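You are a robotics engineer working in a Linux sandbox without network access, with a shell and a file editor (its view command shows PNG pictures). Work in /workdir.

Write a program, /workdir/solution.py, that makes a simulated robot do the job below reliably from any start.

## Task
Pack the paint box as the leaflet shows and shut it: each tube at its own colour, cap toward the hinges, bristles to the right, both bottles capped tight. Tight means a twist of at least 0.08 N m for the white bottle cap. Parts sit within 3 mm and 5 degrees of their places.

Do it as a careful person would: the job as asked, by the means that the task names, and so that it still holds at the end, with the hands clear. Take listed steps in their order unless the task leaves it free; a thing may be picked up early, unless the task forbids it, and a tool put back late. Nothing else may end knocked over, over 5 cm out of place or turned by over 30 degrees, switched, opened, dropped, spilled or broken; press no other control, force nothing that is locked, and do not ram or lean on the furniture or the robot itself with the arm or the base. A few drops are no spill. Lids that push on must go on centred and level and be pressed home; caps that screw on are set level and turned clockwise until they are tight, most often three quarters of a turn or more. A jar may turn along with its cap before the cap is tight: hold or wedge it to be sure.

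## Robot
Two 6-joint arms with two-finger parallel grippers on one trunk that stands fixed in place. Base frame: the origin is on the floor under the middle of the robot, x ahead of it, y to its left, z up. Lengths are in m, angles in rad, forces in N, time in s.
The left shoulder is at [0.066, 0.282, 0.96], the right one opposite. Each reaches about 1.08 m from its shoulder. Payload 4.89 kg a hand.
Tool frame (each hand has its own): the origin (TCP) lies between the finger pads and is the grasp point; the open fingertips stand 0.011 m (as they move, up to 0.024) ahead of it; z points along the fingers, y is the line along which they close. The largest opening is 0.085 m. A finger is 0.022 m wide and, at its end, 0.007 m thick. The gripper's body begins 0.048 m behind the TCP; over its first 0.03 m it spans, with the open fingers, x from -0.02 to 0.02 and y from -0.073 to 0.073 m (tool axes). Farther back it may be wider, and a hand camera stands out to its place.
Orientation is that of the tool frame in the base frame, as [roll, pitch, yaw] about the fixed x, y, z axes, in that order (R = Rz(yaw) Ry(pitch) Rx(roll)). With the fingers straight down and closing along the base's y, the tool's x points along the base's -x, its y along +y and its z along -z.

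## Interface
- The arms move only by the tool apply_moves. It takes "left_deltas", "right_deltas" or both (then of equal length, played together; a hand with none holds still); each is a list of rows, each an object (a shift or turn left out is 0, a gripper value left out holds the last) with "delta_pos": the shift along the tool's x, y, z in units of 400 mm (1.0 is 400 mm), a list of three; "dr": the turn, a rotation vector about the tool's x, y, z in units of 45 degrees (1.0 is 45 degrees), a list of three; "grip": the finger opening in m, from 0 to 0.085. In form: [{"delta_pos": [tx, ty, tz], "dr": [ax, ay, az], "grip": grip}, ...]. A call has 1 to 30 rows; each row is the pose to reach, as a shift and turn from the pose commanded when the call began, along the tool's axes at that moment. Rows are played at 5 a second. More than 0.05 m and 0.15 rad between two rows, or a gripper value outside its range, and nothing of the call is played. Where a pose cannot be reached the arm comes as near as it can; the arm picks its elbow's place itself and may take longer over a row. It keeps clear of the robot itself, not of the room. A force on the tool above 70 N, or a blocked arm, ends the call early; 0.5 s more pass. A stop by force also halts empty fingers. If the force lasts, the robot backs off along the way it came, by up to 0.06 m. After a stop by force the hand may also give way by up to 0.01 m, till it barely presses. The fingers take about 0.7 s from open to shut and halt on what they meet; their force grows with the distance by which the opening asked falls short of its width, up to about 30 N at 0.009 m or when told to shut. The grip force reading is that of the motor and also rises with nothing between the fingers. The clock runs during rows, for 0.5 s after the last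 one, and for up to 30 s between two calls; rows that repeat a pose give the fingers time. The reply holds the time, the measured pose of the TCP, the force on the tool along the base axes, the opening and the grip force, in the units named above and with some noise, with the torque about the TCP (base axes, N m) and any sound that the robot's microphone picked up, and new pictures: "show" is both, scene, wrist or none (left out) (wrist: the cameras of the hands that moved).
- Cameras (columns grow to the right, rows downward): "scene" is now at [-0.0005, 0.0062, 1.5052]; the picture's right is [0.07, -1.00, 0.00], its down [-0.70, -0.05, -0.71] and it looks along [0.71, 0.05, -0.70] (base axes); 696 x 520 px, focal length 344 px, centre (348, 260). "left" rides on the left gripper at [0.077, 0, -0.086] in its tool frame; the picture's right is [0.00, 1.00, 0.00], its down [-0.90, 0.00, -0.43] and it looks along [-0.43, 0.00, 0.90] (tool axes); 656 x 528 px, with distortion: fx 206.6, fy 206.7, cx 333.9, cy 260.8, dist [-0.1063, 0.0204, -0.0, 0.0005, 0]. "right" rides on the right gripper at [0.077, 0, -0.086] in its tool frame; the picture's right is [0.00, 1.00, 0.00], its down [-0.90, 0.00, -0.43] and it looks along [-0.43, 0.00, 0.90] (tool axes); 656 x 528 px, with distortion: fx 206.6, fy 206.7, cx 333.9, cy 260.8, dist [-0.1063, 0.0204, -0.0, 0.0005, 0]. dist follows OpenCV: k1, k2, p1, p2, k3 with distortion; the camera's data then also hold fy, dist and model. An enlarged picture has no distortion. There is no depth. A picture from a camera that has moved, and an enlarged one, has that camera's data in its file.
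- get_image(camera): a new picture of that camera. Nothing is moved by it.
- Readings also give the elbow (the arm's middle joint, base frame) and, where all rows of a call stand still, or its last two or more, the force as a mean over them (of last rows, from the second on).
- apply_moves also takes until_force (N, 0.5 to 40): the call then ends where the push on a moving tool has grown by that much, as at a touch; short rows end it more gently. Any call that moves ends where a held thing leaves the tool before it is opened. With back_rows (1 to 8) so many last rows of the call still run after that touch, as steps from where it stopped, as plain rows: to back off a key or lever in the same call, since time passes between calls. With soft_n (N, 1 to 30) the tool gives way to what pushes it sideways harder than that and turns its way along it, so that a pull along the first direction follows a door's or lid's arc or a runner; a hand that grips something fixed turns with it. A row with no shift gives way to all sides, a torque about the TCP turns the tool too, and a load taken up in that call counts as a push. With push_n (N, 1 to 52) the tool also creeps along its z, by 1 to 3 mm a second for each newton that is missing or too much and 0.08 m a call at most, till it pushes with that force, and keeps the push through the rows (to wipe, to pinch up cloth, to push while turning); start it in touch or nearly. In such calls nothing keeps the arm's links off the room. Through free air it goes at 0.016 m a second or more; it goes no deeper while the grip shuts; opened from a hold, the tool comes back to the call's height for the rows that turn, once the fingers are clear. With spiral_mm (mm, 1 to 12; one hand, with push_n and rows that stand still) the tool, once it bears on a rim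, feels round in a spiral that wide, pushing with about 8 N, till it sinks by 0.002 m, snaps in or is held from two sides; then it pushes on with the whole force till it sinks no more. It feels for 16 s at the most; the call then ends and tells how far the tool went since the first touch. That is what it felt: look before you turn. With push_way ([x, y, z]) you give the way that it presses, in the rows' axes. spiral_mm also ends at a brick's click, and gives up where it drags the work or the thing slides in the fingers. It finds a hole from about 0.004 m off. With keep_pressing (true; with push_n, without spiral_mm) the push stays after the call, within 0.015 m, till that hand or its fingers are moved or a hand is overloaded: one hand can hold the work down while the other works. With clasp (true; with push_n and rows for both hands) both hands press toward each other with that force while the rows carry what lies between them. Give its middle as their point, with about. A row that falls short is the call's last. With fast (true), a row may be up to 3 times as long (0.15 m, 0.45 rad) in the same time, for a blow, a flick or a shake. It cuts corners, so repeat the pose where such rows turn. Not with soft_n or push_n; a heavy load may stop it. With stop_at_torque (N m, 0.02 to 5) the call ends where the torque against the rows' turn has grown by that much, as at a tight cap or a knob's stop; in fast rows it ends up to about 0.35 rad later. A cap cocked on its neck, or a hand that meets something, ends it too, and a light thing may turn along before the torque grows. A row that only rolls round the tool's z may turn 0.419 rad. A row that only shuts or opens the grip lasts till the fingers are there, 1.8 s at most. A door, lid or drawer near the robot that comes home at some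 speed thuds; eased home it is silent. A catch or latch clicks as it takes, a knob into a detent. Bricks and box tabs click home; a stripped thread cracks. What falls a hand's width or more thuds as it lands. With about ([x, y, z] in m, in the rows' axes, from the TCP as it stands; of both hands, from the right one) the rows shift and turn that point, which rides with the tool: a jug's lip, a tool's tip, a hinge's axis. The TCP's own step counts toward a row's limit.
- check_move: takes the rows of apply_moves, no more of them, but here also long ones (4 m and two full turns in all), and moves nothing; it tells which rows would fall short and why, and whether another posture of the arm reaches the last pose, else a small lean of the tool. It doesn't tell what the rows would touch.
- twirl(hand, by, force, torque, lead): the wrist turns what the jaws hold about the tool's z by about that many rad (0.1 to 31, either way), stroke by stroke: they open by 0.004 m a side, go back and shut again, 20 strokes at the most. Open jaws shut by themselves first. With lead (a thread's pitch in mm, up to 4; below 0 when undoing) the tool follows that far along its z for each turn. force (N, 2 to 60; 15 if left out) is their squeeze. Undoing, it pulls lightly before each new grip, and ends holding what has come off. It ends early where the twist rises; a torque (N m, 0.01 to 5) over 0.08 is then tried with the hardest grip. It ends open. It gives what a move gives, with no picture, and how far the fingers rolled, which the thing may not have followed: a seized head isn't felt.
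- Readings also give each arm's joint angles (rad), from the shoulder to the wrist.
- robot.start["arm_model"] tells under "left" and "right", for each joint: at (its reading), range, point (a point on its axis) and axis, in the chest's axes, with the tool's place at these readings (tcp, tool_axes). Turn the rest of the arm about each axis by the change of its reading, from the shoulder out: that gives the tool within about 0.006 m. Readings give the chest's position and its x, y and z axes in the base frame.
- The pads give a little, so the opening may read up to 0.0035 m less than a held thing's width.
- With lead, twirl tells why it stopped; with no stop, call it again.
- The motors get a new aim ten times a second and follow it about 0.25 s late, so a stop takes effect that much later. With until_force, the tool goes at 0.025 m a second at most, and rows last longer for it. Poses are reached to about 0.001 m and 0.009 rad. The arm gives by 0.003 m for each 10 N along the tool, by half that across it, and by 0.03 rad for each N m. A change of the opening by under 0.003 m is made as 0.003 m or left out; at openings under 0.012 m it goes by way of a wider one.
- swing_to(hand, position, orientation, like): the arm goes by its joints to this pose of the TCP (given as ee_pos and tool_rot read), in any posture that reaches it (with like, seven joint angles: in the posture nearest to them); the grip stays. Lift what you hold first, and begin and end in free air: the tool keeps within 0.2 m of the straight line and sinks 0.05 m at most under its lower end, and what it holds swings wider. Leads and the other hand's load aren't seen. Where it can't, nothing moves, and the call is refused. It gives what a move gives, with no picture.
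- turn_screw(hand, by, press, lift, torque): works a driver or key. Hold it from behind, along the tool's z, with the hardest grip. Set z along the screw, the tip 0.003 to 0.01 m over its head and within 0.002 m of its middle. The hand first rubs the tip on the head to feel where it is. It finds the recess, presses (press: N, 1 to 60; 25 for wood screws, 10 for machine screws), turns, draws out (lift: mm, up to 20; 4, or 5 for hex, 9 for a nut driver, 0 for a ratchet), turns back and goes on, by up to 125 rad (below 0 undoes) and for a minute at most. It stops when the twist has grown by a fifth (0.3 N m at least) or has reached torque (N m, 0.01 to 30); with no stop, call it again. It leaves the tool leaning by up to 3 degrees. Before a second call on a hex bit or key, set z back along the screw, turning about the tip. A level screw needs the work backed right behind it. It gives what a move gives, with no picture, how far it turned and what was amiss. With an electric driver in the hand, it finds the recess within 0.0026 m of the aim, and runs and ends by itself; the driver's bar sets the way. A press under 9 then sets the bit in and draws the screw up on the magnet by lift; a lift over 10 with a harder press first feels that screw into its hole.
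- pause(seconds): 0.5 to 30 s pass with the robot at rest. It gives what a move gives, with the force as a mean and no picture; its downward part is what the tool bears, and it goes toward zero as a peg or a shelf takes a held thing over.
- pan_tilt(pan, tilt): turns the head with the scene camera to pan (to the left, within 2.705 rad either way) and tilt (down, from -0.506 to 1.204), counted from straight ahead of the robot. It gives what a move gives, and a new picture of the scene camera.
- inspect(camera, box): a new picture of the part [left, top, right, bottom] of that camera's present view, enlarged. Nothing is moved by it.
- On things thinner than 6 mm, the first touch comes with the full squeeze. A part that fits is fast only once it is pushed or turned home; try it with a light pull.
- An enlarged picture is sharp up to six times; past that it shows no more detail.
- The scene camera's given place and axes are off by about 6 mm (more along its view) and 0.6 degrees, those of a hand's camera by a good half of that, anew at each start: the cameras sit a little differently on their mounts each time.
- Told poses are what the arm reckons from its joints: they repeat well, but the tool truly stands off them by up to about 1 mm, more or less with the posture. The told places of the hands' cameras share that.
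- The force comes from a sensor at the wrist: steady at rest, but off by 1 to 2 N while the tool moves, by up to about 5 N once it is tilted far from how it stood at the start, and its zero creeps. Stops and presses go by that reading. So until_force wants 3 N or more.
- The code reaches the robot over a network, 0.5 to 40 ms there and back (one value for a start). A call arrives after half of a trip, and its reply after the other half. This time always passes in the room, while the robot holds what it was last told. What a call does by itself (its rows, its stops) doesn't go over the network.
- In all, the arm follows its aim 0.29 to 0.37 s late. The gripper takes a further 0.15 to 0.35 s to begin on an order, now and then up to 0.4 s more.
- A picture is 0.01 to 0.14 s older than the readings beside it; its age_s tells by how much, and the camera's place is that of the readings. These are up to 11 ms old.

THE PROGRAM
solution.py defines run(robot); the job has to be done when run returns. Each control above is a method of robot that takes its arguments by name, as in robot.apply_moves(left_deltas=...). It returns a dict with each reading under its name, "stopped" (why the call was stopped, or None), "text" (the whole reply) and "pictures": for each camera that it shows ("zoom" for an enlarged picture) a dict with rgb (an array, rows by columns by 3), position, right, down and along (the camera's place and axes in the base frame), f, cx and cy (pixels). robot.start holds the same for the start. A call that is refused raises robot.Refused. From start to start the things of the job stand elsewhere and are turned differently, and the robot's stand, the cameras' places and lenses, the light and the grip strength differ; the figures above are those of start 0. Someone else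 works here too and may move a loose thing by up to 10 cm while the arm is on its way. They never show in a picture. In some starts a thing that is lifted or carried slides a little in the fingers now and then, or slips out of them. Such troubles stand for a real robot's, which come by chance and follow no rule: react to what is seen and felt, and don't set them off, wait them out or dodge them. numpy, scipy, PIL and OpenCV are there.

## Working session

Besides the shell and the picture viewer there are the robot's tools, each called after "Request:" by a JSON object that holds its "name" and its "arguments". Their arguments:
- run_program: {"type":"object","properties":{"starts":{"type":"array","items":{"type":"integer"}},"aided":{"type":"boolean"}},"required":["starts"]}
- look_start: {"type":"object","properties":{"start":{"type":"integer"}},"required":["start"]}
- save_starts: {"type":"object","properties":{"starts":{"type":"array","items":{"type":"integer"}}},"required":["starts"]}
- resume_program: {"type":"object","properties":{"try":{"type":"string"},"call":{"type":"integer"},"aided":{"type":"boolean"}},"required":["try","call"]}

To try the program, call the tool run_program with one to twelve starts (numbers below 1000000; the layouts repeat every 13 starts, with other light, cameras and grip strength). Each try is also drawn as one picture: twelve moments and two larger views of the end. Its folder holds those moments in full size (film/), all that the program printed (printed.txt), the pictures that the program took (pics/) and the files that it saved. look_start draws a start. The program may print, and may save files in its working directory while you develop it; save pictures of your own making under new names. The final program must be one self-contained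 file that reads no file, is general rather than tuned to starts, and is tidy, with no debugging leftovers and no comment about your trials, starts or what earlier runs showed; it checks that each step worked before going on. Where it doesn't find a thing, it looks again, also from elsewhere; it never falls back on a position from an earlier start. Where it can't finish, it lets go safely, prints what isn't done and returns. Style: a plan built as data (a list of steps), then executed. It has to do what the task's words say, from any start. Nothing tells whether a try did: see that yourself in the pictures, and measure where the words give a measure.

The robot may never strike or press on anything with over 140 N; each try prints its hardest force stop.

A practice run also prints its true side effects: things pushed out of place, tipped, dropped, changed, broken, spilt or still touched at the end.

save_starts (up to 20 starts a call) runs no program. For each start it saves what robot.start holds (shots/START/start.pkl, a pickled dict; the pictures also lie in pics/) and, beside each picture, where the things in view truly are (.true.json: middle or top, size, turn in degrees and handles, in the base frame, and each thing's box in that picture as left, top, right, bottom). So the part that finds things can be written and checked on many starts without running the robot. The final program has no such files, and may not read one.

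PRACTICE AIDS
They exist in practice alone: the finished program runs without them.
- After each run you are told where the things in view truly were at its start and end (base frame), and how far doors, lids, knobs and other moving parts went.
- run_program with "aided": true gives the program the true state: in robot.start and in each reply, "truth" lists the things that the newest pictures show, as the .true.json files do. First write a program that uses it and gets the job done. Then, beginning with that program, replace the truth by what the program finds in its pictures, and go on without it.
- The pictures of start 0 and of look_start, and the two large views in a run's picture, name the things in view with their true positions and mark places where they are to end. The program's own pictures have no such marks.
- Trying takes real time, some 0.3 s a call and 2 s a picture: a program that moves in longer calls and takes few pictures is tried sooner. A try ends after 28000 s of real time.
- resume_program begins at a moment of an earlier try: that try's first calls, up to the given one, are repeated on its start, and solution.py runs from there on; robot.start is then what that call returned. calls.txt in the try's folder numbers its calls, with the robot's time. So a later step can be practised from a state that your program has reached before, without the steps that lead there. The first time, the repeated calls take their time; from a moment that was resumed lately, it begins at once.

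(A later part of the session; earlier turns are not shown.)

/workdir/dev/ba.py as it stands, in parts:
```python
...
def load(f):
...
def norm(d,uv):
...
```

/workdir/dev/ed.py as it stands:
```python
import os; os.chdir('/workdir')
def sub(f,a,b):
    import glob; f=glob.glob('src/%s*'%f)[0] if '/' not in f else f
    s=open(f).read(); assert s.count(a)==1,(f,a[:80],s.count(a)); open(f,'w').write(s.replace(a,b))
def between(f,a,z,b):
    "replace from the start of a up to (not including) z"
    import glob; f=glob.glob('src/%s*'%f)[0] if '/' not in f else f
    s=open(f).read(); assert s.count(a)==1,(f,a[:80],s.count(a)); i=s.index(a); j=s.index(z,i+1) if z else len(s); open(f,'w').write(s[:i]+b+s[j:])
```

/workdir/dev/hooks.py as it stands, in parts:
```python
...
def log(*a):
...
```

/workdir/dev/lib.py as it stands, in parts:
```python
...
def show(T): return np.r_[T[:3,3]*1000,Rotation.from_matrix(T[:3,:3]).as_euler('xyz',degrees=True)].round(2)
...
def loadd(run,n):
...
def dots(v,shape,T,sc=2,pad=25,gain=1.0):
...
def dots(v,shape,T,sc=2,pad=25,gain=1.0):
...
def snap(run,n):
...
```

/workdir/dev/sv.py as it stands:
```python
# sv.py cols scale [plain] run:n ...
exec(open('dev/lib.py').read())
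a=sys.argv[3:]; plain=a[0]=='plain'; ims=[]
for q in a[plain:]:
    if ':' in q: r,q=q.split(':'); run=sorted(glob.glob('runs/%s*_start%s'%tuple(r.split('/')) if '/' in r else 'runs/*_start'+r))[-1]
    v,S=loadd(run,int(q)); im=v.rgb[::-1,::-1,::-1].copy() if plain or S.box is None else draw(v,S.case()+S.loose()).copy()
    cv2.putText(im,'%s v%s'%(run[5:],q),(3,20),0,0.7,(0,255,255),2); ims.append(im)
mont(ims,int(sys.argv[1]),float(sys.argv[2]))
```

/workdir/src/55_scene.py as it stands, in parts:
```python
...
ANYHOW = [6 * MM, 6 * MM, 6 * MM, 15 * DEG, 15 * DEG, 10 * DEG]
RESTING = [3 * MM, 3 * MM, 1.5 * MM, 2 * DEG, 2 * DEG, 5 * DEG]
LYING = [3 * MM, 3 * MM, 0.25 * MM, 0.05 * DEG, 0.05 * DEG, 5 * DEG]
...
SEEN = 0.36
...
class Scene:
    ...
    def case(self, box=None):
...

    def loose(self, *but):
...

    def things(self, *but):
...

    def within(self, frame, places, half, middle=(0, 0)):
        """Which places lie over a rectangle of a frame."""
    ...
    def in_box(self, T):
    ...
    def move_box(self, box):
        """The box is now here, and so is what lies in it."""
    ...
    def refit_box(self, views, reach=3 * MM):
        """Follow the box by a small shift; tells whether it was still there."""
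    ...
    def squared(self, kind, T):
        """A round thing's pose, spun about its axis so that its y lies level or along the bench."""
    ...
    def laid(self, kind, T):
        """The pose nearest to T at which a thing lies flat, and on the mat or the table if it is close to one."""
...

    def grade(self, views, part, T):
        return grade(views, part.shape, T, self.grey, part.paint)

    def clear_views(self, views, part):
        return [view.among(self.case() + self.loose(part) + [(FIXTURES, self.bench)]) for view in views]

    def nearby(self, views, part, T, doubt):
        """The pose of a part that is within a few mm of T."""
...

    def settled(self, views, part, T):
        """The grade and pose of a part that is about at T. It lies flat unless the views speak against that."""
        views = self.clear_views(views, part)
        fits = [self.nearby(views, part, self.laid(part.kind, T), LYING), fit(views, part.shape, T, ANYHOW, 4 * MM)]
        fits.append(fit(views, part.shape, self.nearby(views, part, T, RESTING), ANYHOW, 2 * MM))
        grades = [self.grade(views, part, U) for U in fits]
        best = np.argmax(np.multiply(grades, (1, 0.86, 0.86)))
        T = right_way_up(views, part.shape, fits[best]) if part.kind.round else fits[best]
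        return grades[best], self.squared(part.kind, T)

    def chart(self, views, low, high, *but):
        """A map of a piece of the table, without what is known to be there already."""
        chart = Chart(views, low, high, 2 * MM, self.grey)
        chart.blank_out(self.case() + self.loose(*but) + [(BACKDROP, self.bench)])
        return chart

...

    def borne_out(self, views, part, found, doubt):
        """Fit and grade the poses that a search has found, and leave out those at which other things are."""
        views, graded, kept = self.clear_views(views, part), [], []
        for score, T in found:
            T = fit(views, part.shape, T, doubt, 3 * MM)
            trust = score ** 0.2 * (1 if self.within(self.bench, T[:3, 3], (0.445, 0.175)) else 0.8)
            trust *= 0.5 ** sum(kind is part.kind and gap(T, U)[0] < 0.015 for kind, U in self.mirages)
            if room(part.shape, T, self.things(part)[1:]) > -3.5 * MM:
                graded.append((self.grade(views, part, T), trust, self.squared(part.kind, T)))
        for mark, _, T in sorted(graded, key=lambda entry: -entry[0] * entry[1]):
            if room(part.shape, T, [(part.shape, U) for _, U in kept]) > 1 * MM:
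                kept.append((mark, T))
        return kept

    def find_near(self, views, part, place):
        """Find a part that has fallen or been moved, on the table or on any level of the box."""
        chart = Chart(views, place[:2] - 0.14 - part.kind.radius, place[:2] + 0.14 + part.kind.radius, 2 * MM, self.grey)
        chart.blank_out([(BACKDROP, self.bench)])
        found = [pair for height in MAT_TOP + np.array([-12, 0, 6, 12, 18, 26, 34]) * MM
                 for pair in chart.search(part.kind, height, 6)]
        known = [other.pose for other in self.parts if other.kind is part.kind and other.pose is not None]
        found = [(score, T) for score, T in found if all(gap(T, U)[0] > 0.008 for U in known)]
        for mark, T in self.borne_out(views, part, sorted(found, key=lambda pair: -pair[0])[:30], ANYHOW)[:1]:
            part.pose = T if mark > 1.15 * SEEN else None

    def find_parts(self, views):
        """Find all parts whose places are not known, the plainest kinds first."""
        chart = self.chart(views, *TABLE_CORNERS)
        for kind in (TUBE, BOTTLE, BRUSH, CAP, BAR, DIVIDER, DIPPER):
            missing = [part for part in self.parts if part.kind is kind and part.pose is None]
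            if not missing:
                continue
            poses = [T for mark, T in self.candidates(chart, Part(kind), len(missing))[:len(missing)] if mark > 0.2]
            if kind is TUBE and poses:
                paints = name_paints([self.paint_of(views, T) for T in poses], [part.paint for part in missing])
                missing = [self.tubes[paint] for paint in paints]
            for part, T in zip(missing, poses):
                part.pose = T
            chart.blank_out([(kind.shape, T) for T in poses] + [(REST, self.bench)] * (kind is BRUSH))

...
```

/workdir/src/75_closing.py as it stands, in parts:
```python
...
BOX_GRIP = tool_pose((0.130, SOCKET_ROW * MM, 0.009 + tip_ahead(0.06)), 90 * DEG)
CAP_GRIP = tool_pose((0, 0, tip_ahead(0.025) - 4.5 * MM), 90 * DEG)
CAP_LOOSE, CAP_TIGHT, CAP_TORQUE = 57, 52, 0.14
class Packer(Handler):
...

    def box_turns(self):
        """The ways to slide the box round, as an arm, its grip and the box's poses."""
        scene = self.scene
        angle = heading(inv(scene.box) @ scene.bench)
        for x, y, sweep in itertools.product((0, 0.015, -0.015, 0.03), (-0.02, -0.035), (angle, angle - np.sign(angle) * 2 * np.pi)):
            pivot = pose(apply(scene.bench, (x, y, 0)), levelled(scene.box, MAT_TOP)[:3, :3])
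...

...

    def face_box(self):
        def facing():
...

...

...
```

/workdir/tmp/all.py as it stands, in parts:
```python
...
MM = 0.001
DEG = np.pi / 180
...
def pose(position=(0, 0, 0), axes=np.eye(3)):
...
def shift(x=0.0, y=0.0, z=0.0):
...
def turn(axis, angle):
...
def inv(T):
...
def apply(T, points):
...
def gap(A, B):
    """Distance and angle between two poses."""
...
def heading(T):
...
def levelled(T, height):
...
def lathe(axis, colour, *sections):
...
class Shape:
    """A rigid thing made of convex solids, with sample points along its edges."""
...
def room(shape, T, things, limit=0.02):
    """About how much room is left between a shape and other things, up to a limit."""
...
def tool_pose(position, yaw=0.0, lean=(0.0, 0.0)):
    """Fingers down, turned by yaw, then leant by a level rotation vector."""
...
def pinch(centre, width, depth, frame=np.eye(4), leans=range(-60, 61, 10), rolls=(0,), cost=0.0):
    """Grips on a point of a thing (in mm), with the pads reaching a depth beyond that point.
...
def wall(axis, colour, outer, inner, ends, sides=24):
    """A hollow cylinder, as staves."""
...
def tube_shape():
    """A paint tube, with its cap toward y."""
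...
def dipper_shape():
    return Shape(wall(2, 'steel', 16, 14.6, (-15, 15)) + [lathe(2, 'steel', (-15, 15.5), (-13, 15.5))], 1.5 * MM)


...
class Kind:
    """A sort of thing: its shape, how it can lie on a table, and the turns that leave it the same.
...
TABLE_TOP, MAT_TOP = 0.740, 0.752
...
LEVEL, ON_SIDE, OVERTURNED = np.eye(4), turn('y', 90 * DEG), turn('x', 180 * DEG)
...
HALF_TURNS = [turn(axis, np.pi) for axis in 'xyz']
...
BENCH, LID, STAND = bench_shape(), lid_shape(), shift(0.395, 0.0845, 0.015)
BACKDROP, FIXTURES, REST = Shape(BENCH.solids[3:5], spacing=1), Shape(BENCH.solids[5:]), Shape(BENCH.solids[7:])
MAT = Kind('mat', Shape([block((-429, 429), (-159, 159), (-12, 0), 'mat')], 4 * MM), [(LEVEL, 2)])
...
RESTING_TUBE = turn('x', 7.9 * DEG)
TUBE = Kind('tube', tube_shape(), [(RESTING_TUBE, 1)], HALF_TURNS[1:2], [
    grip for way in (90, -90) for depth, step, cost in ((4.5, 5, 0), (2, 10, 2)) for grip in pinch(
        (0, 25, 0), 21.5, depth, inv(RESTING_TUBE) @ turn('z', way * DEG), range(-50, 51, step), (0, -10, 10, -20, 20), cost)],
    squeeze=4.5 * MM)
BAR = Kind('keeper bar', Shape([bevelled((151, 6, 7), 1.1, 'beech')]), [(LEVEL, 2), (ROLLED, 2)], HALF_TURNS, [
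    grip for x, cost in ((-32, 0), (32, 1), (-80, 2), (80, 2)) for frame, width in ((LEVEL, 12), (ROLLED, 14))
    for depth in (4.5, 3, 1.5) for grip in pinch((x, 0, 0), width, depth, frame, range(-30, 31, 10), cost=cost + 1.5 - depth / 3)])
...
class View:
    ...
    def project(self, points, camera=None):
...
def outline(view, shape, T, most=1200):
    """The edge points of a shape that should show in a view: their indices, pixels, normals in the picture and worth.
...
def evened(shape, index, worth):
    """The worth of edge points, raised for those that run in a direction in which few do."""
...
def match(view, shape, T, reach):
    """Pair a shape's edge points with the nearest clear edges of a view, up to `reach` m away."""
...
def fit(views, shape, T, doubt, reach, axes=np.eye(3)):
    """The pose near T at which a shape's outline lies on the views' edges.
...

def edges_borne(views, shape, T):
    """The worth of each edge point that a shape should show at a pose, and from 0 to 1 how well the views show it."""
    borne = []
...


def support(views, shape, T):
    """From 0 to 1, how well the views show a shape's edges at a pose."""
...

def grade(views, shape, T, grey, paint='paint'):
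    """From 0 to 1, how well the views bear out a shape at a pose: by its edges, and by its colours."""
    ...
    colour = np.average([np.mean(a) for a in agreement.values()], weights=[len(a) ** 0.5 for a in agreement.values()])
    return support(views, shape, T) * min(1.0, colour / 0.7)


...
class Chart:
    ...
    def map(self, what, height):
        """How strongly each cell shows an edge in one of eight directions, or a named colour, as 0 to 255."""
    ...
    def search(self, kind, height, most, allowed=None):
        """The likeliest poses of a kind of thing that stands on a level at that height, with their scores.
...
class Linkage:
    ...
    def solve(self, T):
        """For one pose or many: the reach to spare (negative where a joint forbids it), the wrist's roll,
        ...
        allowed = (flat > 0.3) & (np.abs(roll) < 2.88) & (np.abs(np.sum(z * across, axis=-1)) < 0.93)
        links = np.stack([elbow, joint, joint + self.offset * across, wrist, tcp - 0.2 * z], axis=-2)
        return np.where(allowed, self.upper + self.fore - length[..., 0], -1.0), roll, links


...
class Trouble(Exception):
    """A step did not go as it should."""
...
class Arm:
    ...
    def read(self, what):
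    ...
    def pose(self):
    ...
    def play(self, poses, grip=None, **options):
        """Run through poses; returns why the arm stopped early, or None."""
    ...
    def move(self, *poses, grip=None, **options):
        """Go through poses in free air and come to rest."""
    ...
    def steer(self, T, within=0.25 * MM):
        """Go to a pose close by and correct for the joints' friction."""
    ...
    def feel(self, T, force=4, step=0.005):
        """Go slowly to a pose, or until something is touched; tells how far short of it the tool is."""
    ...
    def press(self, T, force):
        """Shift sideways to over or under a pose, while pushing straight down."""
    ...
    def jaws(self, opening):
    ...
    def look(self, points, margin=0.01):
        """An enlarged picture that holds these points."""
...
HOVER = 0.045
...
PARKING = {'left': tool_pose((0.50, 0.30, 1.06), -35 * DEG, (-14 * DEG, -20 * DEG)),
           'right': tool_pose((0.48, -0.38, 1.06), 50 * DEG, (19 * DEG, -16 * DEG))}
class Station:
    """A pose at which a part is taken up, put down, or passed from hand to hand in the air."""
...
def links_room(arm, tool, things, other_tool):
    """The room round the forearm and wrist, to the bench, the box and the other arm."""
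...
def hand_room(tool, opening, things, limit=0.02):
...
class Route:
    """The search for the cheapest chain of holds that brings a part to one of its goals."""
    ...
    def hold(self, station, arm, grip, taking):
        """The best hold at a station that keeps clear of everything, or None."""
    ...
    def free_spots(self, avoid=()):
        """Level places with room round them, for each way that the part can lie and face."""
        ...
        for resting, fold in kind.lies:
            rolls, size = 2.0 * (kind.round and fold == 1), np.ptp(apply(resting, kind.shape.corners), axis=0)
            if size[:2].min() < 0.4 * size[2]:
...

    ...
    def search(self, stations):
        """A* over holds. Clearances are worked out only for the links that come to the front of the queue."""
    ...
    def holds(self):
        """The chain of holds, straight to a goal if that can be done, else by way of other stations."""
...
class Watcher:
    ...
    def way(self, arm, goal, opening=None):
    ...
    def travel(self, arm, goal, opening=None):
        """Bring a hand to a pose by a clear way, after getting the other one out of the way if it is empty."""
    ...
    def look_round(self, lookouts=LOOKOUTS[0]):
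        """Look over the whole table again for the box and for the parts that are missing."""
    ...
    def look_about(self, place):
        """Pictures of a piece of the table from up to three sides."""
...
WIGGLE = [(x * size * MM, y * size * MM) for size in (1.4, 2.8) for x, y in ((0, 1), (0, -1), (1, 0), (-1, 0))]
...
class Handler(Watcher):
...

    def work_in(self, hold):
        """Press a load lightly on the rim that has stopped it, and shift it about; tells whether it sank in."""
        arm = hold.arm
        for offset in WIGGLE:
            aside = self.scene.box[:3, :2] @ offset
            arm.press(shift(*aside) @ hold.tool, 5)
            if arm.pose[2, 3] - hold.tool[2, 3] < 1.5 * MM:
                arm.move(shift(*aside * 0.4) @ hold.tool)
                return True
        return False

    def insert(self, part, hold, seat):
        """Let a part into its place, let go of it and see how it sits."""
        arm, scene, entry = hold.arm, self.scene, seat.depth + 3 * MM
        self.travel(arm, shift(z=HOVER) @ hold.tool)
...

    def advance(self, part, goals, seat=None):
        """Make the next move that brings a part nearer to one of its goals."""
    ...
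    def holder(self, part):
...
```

View /workdir/runs/018_start1/film.png

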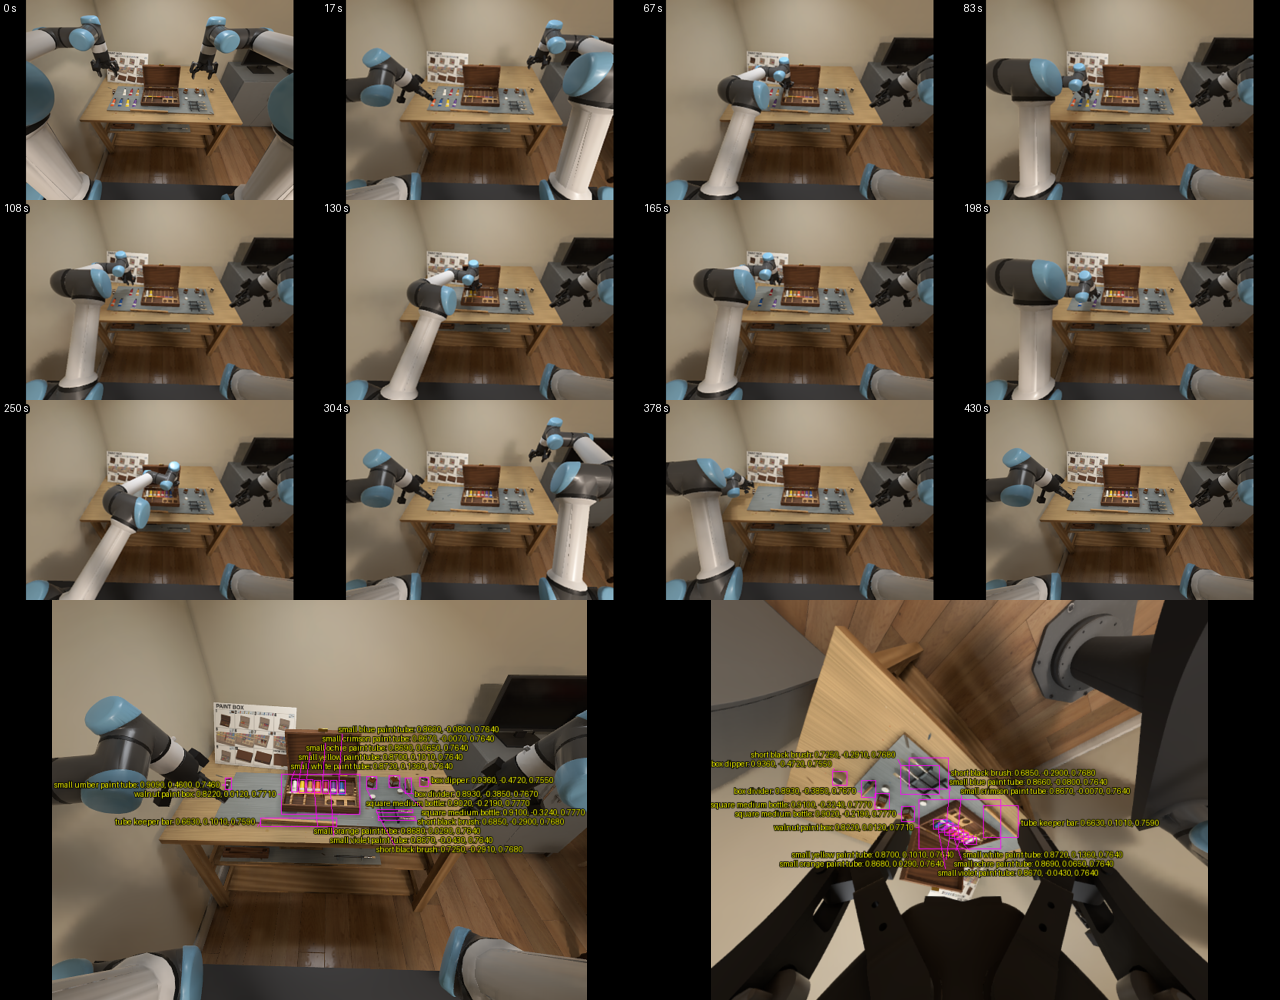

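```bash
cd /workdir && sed -n '222,232p' runs/018_start1/calls.txt | cut -c1-250; ls runs/018_start1 | grep -v "^[vs][0-9]"; cat > dev/t25.py <<'E'
exec(open('dev/lib.py').read())
pk=snap('018_start1',9); S=pk.scene; arm=pk.rig.left; m=pk.rig.state['arm_model']['left']
print(show(S.bench)); print(np.array(m['point'])*1000, np.array(m['axis']))
R=pickle.load(open('runs/018_start1/s09.pkl','rb'))
for n in range(73,80):
    try: v,S2=loadd('runs/018_start1',n)
    except: break
    print(n,show(v.tool), (apply(inv(S.bench),arm.linkage.solve(v.tool)[2])[:,0]*1000))
T=tool_pose((0.88,.46,.79),22*DEG,(-9*DEG,-32*DEG))
for U in (T,T@shift(y=.06),T@shift(y=-.06)):
    print(apply(inv(S.bench),arm.linkage.solve(U)[2])*1000)
E
python dev/t25.py
```

```text
222 349.9 s apply_moves
223 353.1 s apply_moves
224 353.1 s inspect
225 354.4 s apply_moves
226 355.9 s pause
227 359.0 s apply_moves
228 359.0 s inspect
229 360.3 s apply_moves
230 361.9 s pause
231 364.9 s apply_moves
232 364.9 s inspect
calls.txt
film
film.png
log.txt
pics
printed.txt
solution.py
[812.24  11.46 752.     0.     0.   -92.42]
[[ 60.  420.    0. ]
 [ 69.8 282.3   0. ]
 [ 69.8 282.3   0. ]
 [145.7 419.1 416.3]
 [534.8 446.7 377.6]
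 [543.8 320.  377.6]
 [643.6 327.  277.7]] [[ 0.    0.   -1.  ]
 [-0.07  1.    0.  ]
 [ 0.    0.    0.  ]
 [-0.07  1.    0.  ]
 [ 0.07 -1.    0.  ]
 [ 1.    0.07  0.  ]
 [-0.    0.    1.  ]]
73 [ 620.   -379.9  1029.5   179.91    0.11 -179.79] [-94.97 233.92 329.13 399.53 399.46]
74 [ 886.3   416.6   851.1  -158.19   25.61 -152.52] [-459.89 -542.23 -413.42 -437.43 -432.3 ]
75 [ 888.2   417.3   852.8  -158.71   25.9  -153.21] [-459.67 -542.24 -413.39 -437.32 -432.35]
76 [ 889.    417.8   854.2  -158.59   25.9  -153.21] [-459.94 -543.08 -414.27 -438.29 -433.24]
77 [ 888.5   417.3   853.9  -158.71   25.9  -153.21] [-459.55 -542.27 -413.41 -437.34 -432.36]
78 [ 889.    418.    853.2  -158.59   25.9  -153.21] [-460.15 -543.24 -414.44 -438.49 -433.44]
79 [ 888.6   417.7   853.5  -158.71   25.9  -153.21] [-459.77 -542.61 -413.77 -437.74 -432.76]
[[-487.32 -460.32  478.41]
 [-577.98 -208.17  192.3 ]
 [-451.84 -162.81  192.3 ]
 [-481.5   -80.33  240.44]
 [-476.2   -57.9   205.27]]
[[-514.36 -466.65  473.07]
 [-619.79 -235.76  174.35]
 [-497.86 -180.07  174.35]
 [-534.75  -99.29  220.32]
 [-529.45  -76.86  185.16]]
[[-461.21 -454.16  480.74]
 [-535.13 -179.9   210.6 ]
 [-405.7  -145.02  210.6 ]
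 [-428.25  -61.37  260.56]
 [-422.95  -38.94  225.39]]
```

```bash
cd /workdir && ls runs/018_start1/film; python - <<'E'
import cv2,glob
f=sorted(glob.glob('/workdir/runs/018_start1/film/*'))
im=cv2.imread(f[10]); print(f[10],im.shape); cv2.imwrite('/workdir/tmp/a.png',cv2.resize(im,None,fx=1.5,fy=1.5))
E
```

```text
00_0s.png
01_17s.png
02_67s.png
03_83s.png
04_108s.png
05_130s.png
06_165s.png
07_198s.png
08_250s.png
09_304s.png
10_378s.png
11_430s.png
/workdir/runs/018_start1/film/10_378s.png (400, 640, 3)
```

View /workdir/tmp/a.png

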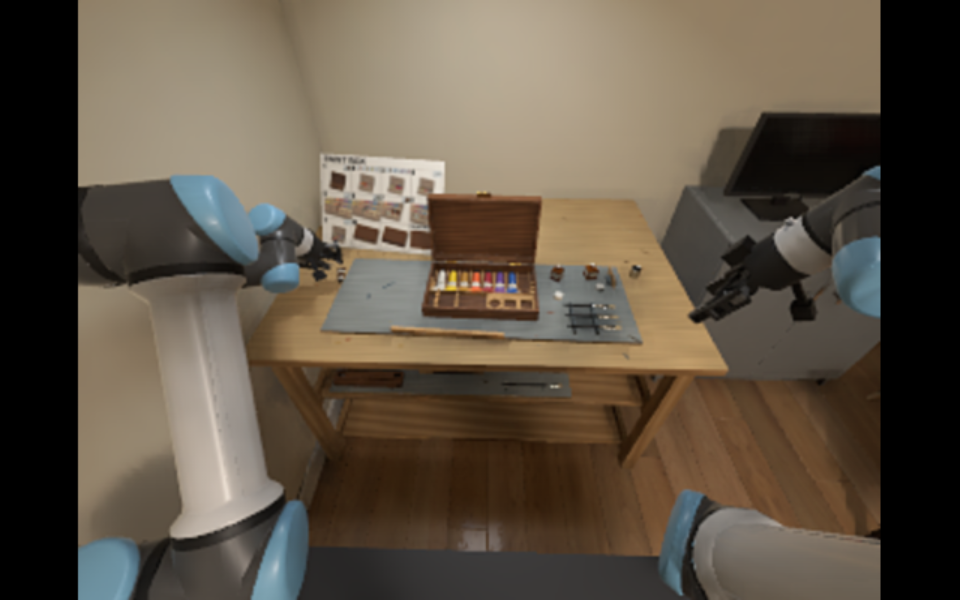

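```bash
cd /workdir && python dev/sv.py 4 0.6 7:79 80 81 82 83 84 85 98
```

```text
(no output)
```

View /workdir/tmp/a.png

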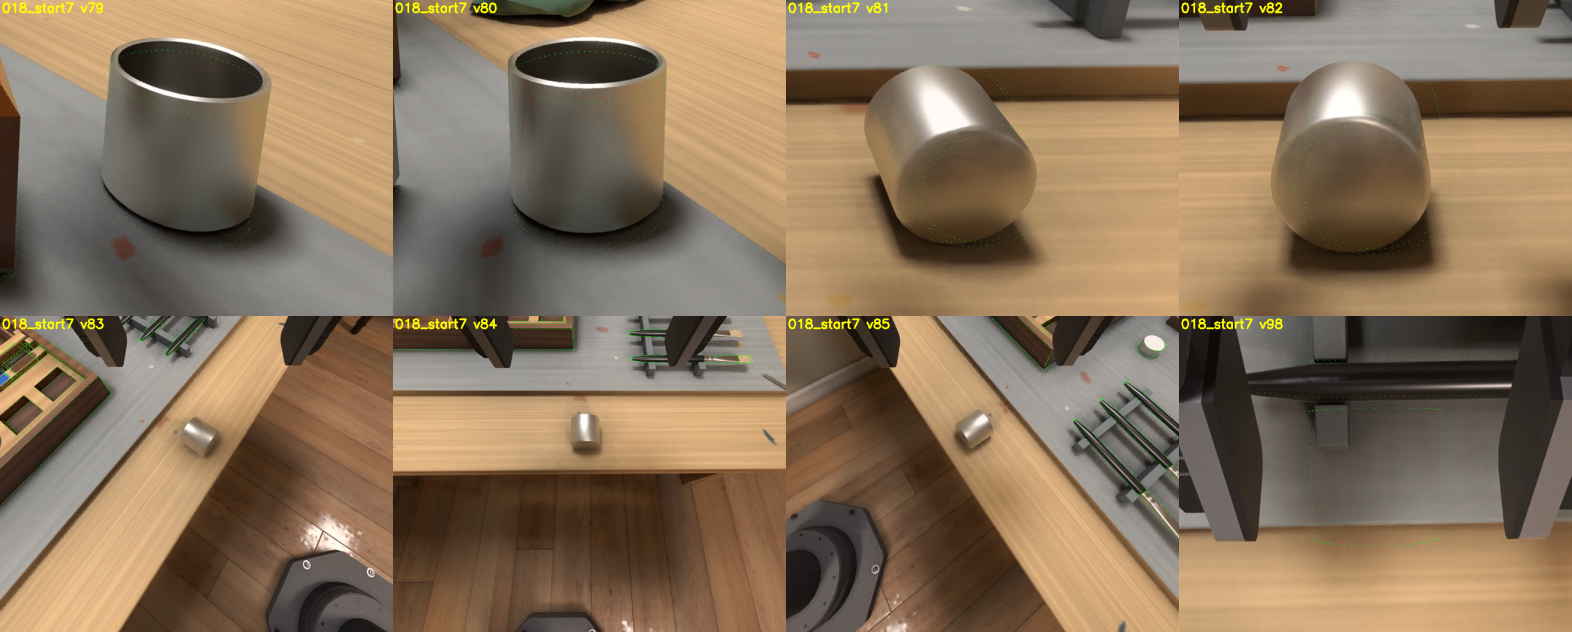

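```bash
cd /workdir && cat > dev/t26.py <<'E'
exec(open('dev/lib.py').read())
def dip(f,ri=14.6,ro=16,h=15):
    secs=[(-h,ro-f),(-h+.29*f,ro-.29*f),(-h+f,ro)]
    return Shape(wall(2,'steel',ro,ri,(-h+f,h))+[lathe(2,'steel',*secs)],1.5*MM)
sets=[('018_start7',(79,80),pose((.967,-.248,.767))),('018_start7',(81,82),None),('017_start0',(77,78),pose((.815,-.402,.755))),('017_start6',(113,114),pose((.628,-.248,.755))),('017_start4',(82,83),pose((.61,-.232,.755))),('018_start7',(83,84,85),None)]
ims=[]
for run,ns,T in sets:
    V=[loadd('runs/'+run,n)[0] for n in ns]
    if T is None: T=pose((.613,-.101,.756))@turn('y',90*DEG)
    out=[]
    for f in (0.6,1,1.5,2,3):
        sh=dip(f); U=fit(V,sh,T,[3*MM,3*MM,1*MM,2*DEG,2*DEG,5*DEG],2*MM); out.append('%.1f:%.2f'%(f,support(V,sh,U)))
        if f==1.5: ims+= [cv2.resize(dots(v,sh,U,3,20),(400,400)) for v in V[-1:]]
    print(run,ns,out,show(U))
cv2.imwrite('tmp/a.png',np.vstack([np.hstack(ims[i:i+3]) for i in range(0,len(ims),3)]))
E
python dev/t26.py
cat > dev/t27.py <<'E'
exec(open('dev/lib.py').read())
for r in ('018_start8','018_start11'):
    pk=snap(r,1); scene=S=pk.scene; print(r,show(S.bench),show(inv(S.bench)@S.box),S.lid/DEG,[p.name for p in S.parts if p.pose is None])
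    angle = heading(inv(scene.box) @ scene.bench)
    for sweep in (angle, angle - np.sign(angle) * 2 * np.pi):
        pivot = pose(apply(scene.bench, (0,-.02, 0)), levelled(scene.box, MAT_TOP)[:3, :3])
        boxes = np.array([pivot @ turn('z', part) for part in np.linspace(0, sweep, 9)])
        for arm, grip in itertools.product(pk.rig.arms, (BOX_GRIP, BOX_GRIP @ turn('z', np.pi))):
            spare, rolls, _ = arm.linkage.solve(boxes @ grip)
            print(round(sweep/DEG),arm.name,'spare',(spare*1000).round().astype(int),'roll',(rolls/DEG).round().astype(int),'links',np.array([links_room(arm, box @ grip, [(BENCH, scene.bench)] + scene.case(box), PARKING[arm.other.name]) *1000 for box in boxes]).astype(int),'hand %.0f'%(1000*hand_room(boxes[0]@grip,.066,scene.case(boxes[0])[1:])))
E
python dev/t27.py
```

```text
018_start7 (79, 80) ['0.6:0.68', '1.0:0.72', '1.5:0.77', '2.0:0.80', '3.0:0.79'] [ 966.44 -248.67  766.7    -1.07    1.01    0.99]
018_start7 (81, 82) ['0.6:0.75', '1.0:0.77', '1.5:0.77', '2.0:0.76', '3.0:0.75'] [ 611.77 -100.25  755.94  -58.61   89.36  -59.04]
017_start0 (77, 78) ['0.6:0.72', '1.0:0.76', '1.5:0.75', '2.0:0.76', '3.0:0.76'] [ 813.86 -401.9   754.86    0.42    1.57    0.12]
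017_start6 (113, 114) ['0.6:0.71', '1.0:0.72', '1.5:0.72', '2.0:0.73', '3.0:0.74'] [ 627.58 -248.01  754.86   -0.24    1.67   -1.63]
017_start4 (82, 83) ['0.6:0.61', '1.0:0.61', '1.5:0.62', '2.0:0.62', '3.0:0.61'] [ 610.05 -231.88  753.99    0.98    0.64   -1.42]
018_start7 (83, 84, 85) ['0.6:0.62', '1.0:0.65', '1.5:0.67', '2.0:0.68', '3.0:0.69'] [ 612.58 -100.73  756.44  155.88   89.67  155.79]
018_start8 [825.56 111.01 752.     0.     0.   -91.38] [  13.38   22.86    0.01    0.03    0.02 -175.85] 94.89283453310867 []
176 left spare [-1000   167   215   249   261   248   213   164   110] roll [174 153 129 105  78  52  26   1 -22] links [28 30 30 30 30 30 30 30 30] hand 20
176 left spare [  113   167   215   249   261   248   213 -1000   110] roll [  -6  -27  -51  -75 -102 -128 -154 -179  158] links [28 30 30 30 30 30 30 30 30] hand 20
176 right spare [ -111 -1000 -1000    24    77   120   146   149   128] roll [-150 -170  169  147  124   99   73   47   22] links [-35 -32 -40 -24 -23  -2  30  30  30] hand 20
176 right spare [-111  -76  -29   24   77  120  146  149  128] roll [  30   10  -11  -33  -56  -81 -107 -133 -158] links [-35 -32 -40 -24 -23  -2  30  30  30] hand 20
-184 left spare [-1000    59    15   -13   -23   -14    13    56   110] roll [ 174 -165 -144 -125 -105  -85  -65  -44  -22] links [ 28   5 -24 -26 -39   3  30  30  30] hand 20
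-184 left spare [113  59  15 -13 -23 -14  13  56 110] roll [ -6  15  36  55  75  95 115 136 158] links [ 28   5 -24 -26 -39   3  30  30  30] hand 20
-184 right spare [-111 -131 -131 -112  -75  -25   31   85  128] roll [-150 -130 -110  -90  -70  -49  -27   -3   22] links [-35  10  30  30  30  30  30  30  30] hand 20
-184 right spare [ -111  -131  -131  -112   -75   -25    31 -1000   128] roll [  30   50   70   90  110  131  153  177 -158] links [-35  10  30  30  30  30  30  30  30] hand 20
018_start11 [829.11  24.83 752.     0.     0.   -90.86] [  0.84  41.15   0.48   0.01   0.01 178.4 ] 94.80465279223641 []
-178 left spare [-1000 -1000   -22   -51   -63   -57   -33     6    56] roll [ 173 -166 -146 -127 -108  -89  -69  -49  -27] links [ 28   1 -25 -26 -43  -3  30  30  30] hand 20
-178 left spare [ 73  21 -22 -51 -63 -57 -33   6  56] roll [ -7  14  34  53  72  91 111 131 153] links [ 28   1 -25 -26 -43  -3  30  30  30] hand 20
-178 right spare [-67 -86 -86 -69 -35  12  66 119 164] roll [-150 -130 -111  -92  -73  -52  -31   -9   15] links [-36  18  30  30  30  30  30  30  30] hand 20
-178 right spare [  -67   -86   -86   -69   -35    12    66 -1000   164] roll [  30   50   69   88  107  128  149  171 -165] links [-36  18  30  30  30  30  30  30  30] hand 20
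182 left spare [-1000   129   178   211   220   203   164   112    56] roll [173 151 127 101  74  47  21  -4 -27] links [28 30 30 30 30 30 30 30 30] hand 20
182 left spare [   73   129   178   211   220   203   164 -1000    56] roll [  -7  -29  -53  -79 -106 -133 -159  176  153] links [28 30 30 30 30 30 30 30 30] hand 20
182 right spare [  -67 -1000 -1000    73   127   170   193   191   164] roll [-150 -170  168  145  121   95   68   41   15] links [-36 -32 -28 -24 -24   7  30  30  30] hand 20
182 right spare [-67 -31  17  73 127 170 193 191 164] roll [  30   10  -12  -35  -59  -85 -112 -139 -165] links [-36 -32 -28 -24 -24   7  30  30  30] hand 20
```

View /workdir/tmp/a.png

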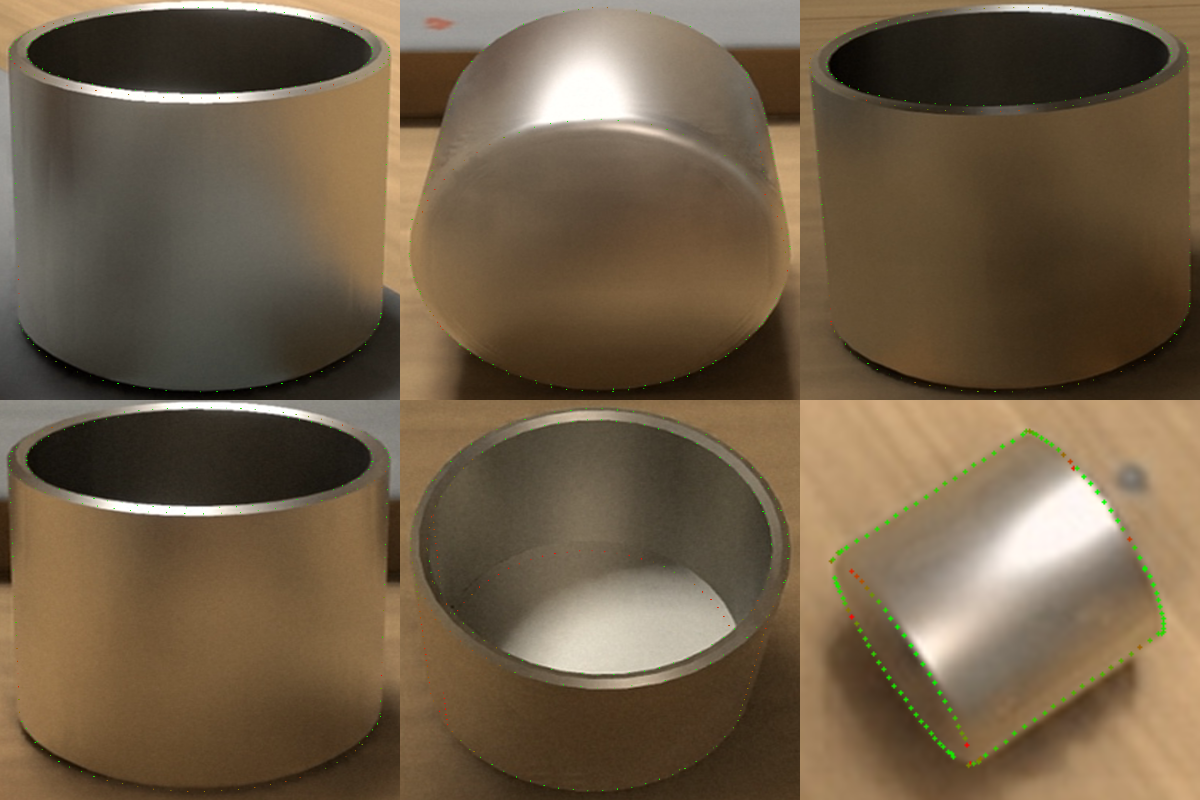

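```bash
cd /workdir && cat > tmp/e.py <<'E'
exec(open('dev/ed.py').read())
sub('25',"wall(2, 'steel', 16, 14.6, (-15, 15)) + [lathe(2, 'steel', (-15, 15.5), (-13, 15.5))]","wall(2, 'steel', 16, 14.6, (-13, 15)) + [lathe(2, 'steel', (-15, 14), (-14.4, 15.4), (-13, 16))]")
between('25',"TUBE = Kind(","BAR = Kind",'''TUBE = Kind('tube', tube_shape(), [(RESTING_TUBE, 1)], HALF_TURNS[1:2], [
    grip for way in (90, -90) for y, width, depth, step, rolls, cost in (
        (25, 21.5, 4.5, 5, (0, -10, 10, -20, 20), 0), (25, 21.5, 2, 10, (0, -10, 10, -20, 20), 2), (-5, 24.4, 3.5, 10, (0,), 2.5))
    for grip in pinch((0, y, 0), width, depth, inv(RESTING_TUBE) @ turn('z', way * DEG), range(-50, 51, step), rolls, cost)],
    squeeze=4.5 * MM)
''')
sub('40',"np.stack([elbow, joint, joint + self.offset","np.stack([elbow - 0.025 * across, joint - 0.025 * across, joint + self.offset")
between('30',"def edges_borne(",None,'''def edges_borne(views, shape, T, known=()):
    """The worth of each edge point that a shape should show at a pose, and from 0 to 1 how well the views show it.

    Points that fall on the outlines of known things tell nothing, and are left out.
    """
    borne = []
    for view, others in itertools.zip_longest(views, known):
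        index, pixels, normals, worth, strength = match(view, shape, T, 0.6 * MM)
        points = apply(T, shape.points[index])
        miss, scale = np.linalg.norm(view.project(points) - pixels, axis=1), view.f / gap(view.camera, T)[0]
        strength = strength / (1 + (miss / max(0.9, 0.45 * MM * scale)) ** 4)
        telling = np.ones(len(index), bool)
        if others is not None:
            apart = (view.project(points)[:, None] - others[0]) / scale
            telling = ~np.any((np.abs(normals @ others[1].T) > 0.9) & (np.linalg.norm(apart, axis=2) < 3.5 * MM)
                              & (np.abs(np.sum(apart * others[1], axis=2)) < 1.5 * MM), axis=1)
        borne.append((index[telling], worth[telling], strength[telling]))
    return map(np.concatenate, zip(*borne))


def outlines(view, things):
    """The pixels and normals of the edges that these things should show in a view."""
    return [np.vstack(column) for column in zip(*[outline(view, shape, T)[1:3] for shape, T in things])]


def support(views, shape, T, known=()):
    """From 0 to 1, how well the views show a shape's edges at a pose."""
    index, worth, strength = edges_borne(views, shape, T, known)
    worth = evened(shape, index, worth) if len(index) else worth
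    return worth @ strength / (worth.sum() + 1.5)


def explained(views, shape, T):
    """How many of the views' edges a shape explains at a pose, less a fine for those that it fails to show."""
    _, worth, strength = edges_borne(views, shape, T)
    return worth @ (strength - 0.35)
''')
sub('35',"def grade(views, shape, T, grey, paint='paint'):","def grade(views, shape, T, grey, paint='paint', known=()):")
sub('35',"support(views, shape, T) * min","support(views, shape, T, known) * min")
between('55',"    def grade(self","    def clear_views",'''    def grade(self, views, part, T, known=()):
        return grade(views, part.shape, T, self.grey, part.paint, known)

''')
between('55',"    def settled(","    def chart(",'''    def settled(self, views, part, T):
        """The grade and pose of a part that is about at T. It lies flat unless the views speak against that."""
        def best_fit(T):
            fits = [self.nearby(views, part, self.laid(part.kind, T), LYING), fit(views, part.shape, T, ANYHOW, 4 * MM),
                    fit(views, part.shape, self.nearby(views, part, T, RESTING), ANYHOW, 2 * MM)]
            return fits[np.argmax([self.grade(views, part, U) * trust for U, trust in zip(fits, (1, 0.86, 0.86))])]

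        views = self.clear_views(views, part)
        T = best_fit(T)
        if part.kind.round:
            T = max((T, best_fit(T @ OVERTURNED)), key=lambda U: explained(views, part.shape, U))
        return self.grade(views, part, T), self.squared(part.kind, T)

''')
between('55',"    def borne_out(","    def find_near(",'''    def borne_out(self, views, part, found, doubt):
        """Fit and grade the poses that a search has found, and leave out those at which other things are."""
        views, graded, kept = self.clear_views(views, part), [], []
        others = self.case() + self.loose(part) + [(FIXTURES, self.bench), (MAT.shape, self.bench)]
        known = [outlines(view, others) for view in views]
        for score, T in found:
            T = fit(views, part.shape, T, doubt, 3 * MM)
            trust = score ** 0.2 * (1 if self.within(self.bench, T[:3, 3], (0.445, 0.175)) else 0.8)
            trust *= 0.6 ** sum(kind is part.kind and gap(T, U)[0] < 0.015 for kind, U in self.mirages)
            trust *= 0.8 if part.kind.round and T[2, 2] < 0.5 else 1
            if room(part.shape, T, self.things(part)[1:]) > -3.5 * MM:
                graded.append((self.grade(views, part, T, known), trust, self.squared(part.kind, T)))
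        for mark, _, T in sorted(graded, key=lambda entry: -entry[0] * entry[1]):
            if room(part.shape, T, [(part.shape, U) for _, U in kept]) > 1 * MM:
                kept.append((mark, T))
        return kept

''')
between('55',"        for mark, T in self.borne_out(views, part, sorted","    def find_parts",'''        graded = self.borne_out(views, part, sorted(found, key=lambda pair: -pair[0])[:30], ANYHOW)
        part.pose = next((T for mark, T in graded if mark > SEEN), None)

''')
sub('60',"rolls, size = 2.0 *","rolls, size = 4.0 *")
between('72',"    def work_in(","    def insert(",'''    def work_in(self, hold):
        """Press a load lightly on the rim that has stopped it, and shift it about; tells whether it sank in."""
        arm = hold.arm
        for offset in WIGGLE:
            aside, height = self.scene.box[:3, :2] @ offset, arm.pose[2, 3]
            arm.press(shift(*aside) @ hold.tool, 5)
            if arm.pose[2, 3] < height - 1.2 * MM:
                tool = shift(*aside * 0.5) @ hold.tool
                arm.move(shift(z=max(0.0, arm.pose[2, 3] - tool[2, 3])) @ tool)
                if arm.pose[2, 3] < tool[2, 3] + 1 * MM or arm.feel(tool, 6, 0.0015) < 2 * MM:
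                    return True
        return False

''')
between('75',"    def box_turns(","    def face_box(",'''    def carrier(self, boxes):
        """An arm and its grip that can slide the box through these poses, or None."""
        scene, boxes = self.scene, np.array([self.scene.box, *boxes])
        for arm, grip in itertools.product(self.rig.arms, (BOX_GRIP, BOX_GRIP @ turn('z', np.pi))):
            spare, rolls, _ = arm.linkage.solve(boxes @ grip)
            if spare.min() > 0.01 and np.abs(np.diff(rolls)).max() < 1 and all(
                    links_room(arm, box @ grip, [(BENCH, scene.bench)] + scene.case(box), PARKING[arm.other.name]) > 0 for box in boxes):
                return arm, grip
        return None

    def slide_box(self, boxes):
        """Take the box by the block of its sockets and slide it through these poses."""
        scene = self.scene
        if not self.carrier(boxes):
            raise Trouble('there is no way to slide the box')
        arm, grip = self.carrier(boxes)
        self.travel(arm, shift(z=HOVER) @ scene.box @ grip, 0.068)
        if not scene.refit_box([arm.look(apply(scene.box, [(0.06, -0.1, 0.04), (0.16, 0.05, 0.04), (0.16, -0.1, 0)]))]):
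            return self.look_round()
        arm.steer(shift(z=0.035) @ scene.box @ grip, 0.7 * MM)
        if arm.feel(scene.box @ grip) > 2 * MM:
            raise Trouble('the fingers met something on their way to the box')
        arm.jaws(0.0)
        stopped = arm.play([T for box, then in zip([scene.box, *boxes], boxes) for T in arm.between(box @ grip, then @ grip, 0.008, 0.06)])
        scene.move_box(levelled(arm.pose @ inv(grip), MAT_TOP))
        arm.jaws(0.068)
        arm.move(shift(z=HOVER) @ arm.aim)
        views = self.look_about(scene.box[:3, 3])
        if stopped or not scene.refit_box(views, 8 * MM):
            self.look_round()

    def box_at(self, y, angle=0.0):
        """The box's pose on the middle line of the mat, turned by an angle from how it stands."""
        return pose(apply(self.scene.bench, (0, y, 0))) @ turn('z', heading(self.scene.box) + angle)

    def turn_box(self):
        """Clear one thing out of the box's way, or if nothing is in it, slide the box up to a quarter of the way round."""
        scene, ways = self.scene, []
        angle = heading(inv(scene.box) @ scene.bench)
        for sweep in (angle, angle - np.sign(angle) * 2 * np.pi):
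            boxes = [self.box_at(BOX_PIVOT, part) for part in np.linspace(0, sweep, 2 + int(abs(sweep) / (6 * DEG)))]
            stage = boxes[:len(boxes) // 2 + 1] if abs(sweep) > 120 * DEG else boxes + [self.box_at(BOX_HOME, sweep)]
            if abs(sweep) < 215 * DEG and self.carrier(stage):
                swept = [thing for box in boxes for thing in scene.case(box)]
                blockers = [part for part in scene.parts if self.holder(part) or part.pose is not None
                            and not scene.in_box(part.pose) and room(part.shape, part.pose, swept) < 5 * MM]
                ways.append((sorted(blockers, key=lambda part: not self.holder(part)), swept, stage))
        if not ways:
            raise Trouble('there is no way to turn the box')
        blockers, swept, stage = min(ways, key=lambda way: len(way[0]))
        if not blockers:
            return self.slide_box(stage)
        spots = Route(scene, self.rig.arms, blockers[0]).free_spots(swept)
        goals = [Station(spot.pose, spot.cost, final=True) for spot in spots]
        if Route(scene, self.rig.arms, blockers[0], goals).holds() or gap(scene.box, self.box_at(BOX_BACK))[0] < 0.01:
            self.advance(blockers[0], goals)
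        else:
            self.slide_box([self.box_at(BOX_BACK)])

''')
sub('75',"CAP_GRIP = ","BOX_PIVOT, BOX_HOME, BOX_BACK = -0.03, 0.005, 0.075\nCAP_GRIP = ")
E
python tmp/e.py
cat > dev/t28.py <<'E'
# flip test on recorded close views of round things
exec(open('dev/lib.py').read())
import re
for run in sys.argv[1:]:
    run='runs/'+run
    for l in open(run+'/log.txt'):
        m=re.search(r'settled v(\d+) (dipper|cap) \[(.*?)\]',l)
        if not m or max(map(int,m[3].split(',')))<14: continue
        n=int(m[1]); (a,_),(b,S)=loadd(run,n-1),loadd(run,n)
        c=[p for p in S.parts if p.name==m[2] and p.pose is not None]; part=min(c,key=lambda p:gap(p.pose,b.tool)[0])
        tr=[x['centre'] for x in b.d['truth'] if m[2] in x['name']]
        if m[2]=='dipper' and (not tr or np.linalg.norm(part.pose[:3,3]-tr[0])>.01): continue
        out=[]
        for T in (part.pose,part.pose@OVERTURNED):
            t0=time.time(); g,U=S.settled([a,b],part,T); V=S.clear_views([a,b],part)
            out.append('%.2f z%s %.0f/%.0f %.1fs'%(g,U[:3,2],explained(V,part.shape,U),explained(V,part.shape,fit(V,part.shape,U@OVERTURNED,ANYHOW,2*MM)),time.time()-t0))
        print(run[5:],n,m[2],*out,sep=' | ',flush=True)
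E
python dev/t28.py 018_start7 017_start0 017_start6 > tmp/o1 & python dev/t28.py 017_start4 017_start5; wait; cat tmp/o1
```

```text
017_start4 | 83 | dipper | 0.58 z[-0. -0.  1.] 149/120 4.6s | 0.58 z[-0. -0.  1.] 149/121 3.8s
017_start4 | 109 | cap | 0.51 z[-0. -0.  1.] 95/65 2.5s | 0.51 z[-0. -0.  1.] 95/65 2.6s
017_start4 | 117 | cap | 0.69 z[-0.  0.  1.] 97/73 2.4s | 0.70 z[0. 0. 1.] 106/71 2.9s
017_start4 | 119 | cap | 0.73 z[-0.  0.  1.] 109/74 1.5s | 0.73 z[-0.  0.  1.] 109/74 2.1s
017_start4 | 127 | cap | 0.70 z[-0. -0.  1.] 104/74 3.7s | 0.69 z[-0. -0.  1.] 102/72 1.8s
017_start5 | 78 | dipper | 0.58 z[ 0. -0.  1.] 148/106 2.7s | 0.57 z[ 0. -0.  1.] 148/106 3.3s
017_start5 | 99 | cap | 0.65 z[-0. -0.  1.] 95/70 2.3s | 0.64 z[-0. -0.  1.] 95/70 2.4s
017_start5 | 107 | cap | 0.62 z[-0.  0.  1.] 89/78 1.1s | 0.67 z[ 0. -0.  1.] 101/78 1.1s
017_start5 | 109 | cap | 0.65 z[-0. -0.  1.] 96/55 1.1s | 0.65 z[-0.  0.  1.] 96/55 1.3s
017_start5 | 117 | cap | 0.75 z[-0.04 -0.01  1.  ] 108/83 1.2s | 0.70 z[-0.  0.  1.] 110/82 1.2s
018_start7 | 80 | dipper | 0.78 z[0. 0. 1.] 215/139 4.5s | 0.78 z[0. 0. 1.] 215/140 5.0s
018_start7 | 82 | dipper | 0.75 z[ 1.   -0.01  0.  ] 197/193 4.7s | 0.76 z[ 1.   -0.01  0.  ] 197/192 4.7s
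017_start0 | 78 | dipper | 0.76 z[ 0. -0.  1.] 201/139 4.3s | 0.76 z[ 0. -0.  1.] 201/140 3.5s
017_start6 | 114 | dipper | 0.74 z[ 0. -0.  1.] 196/115 5.6s | 0.74 z[ 0. -0.  1.] 196/115 5.4s
```

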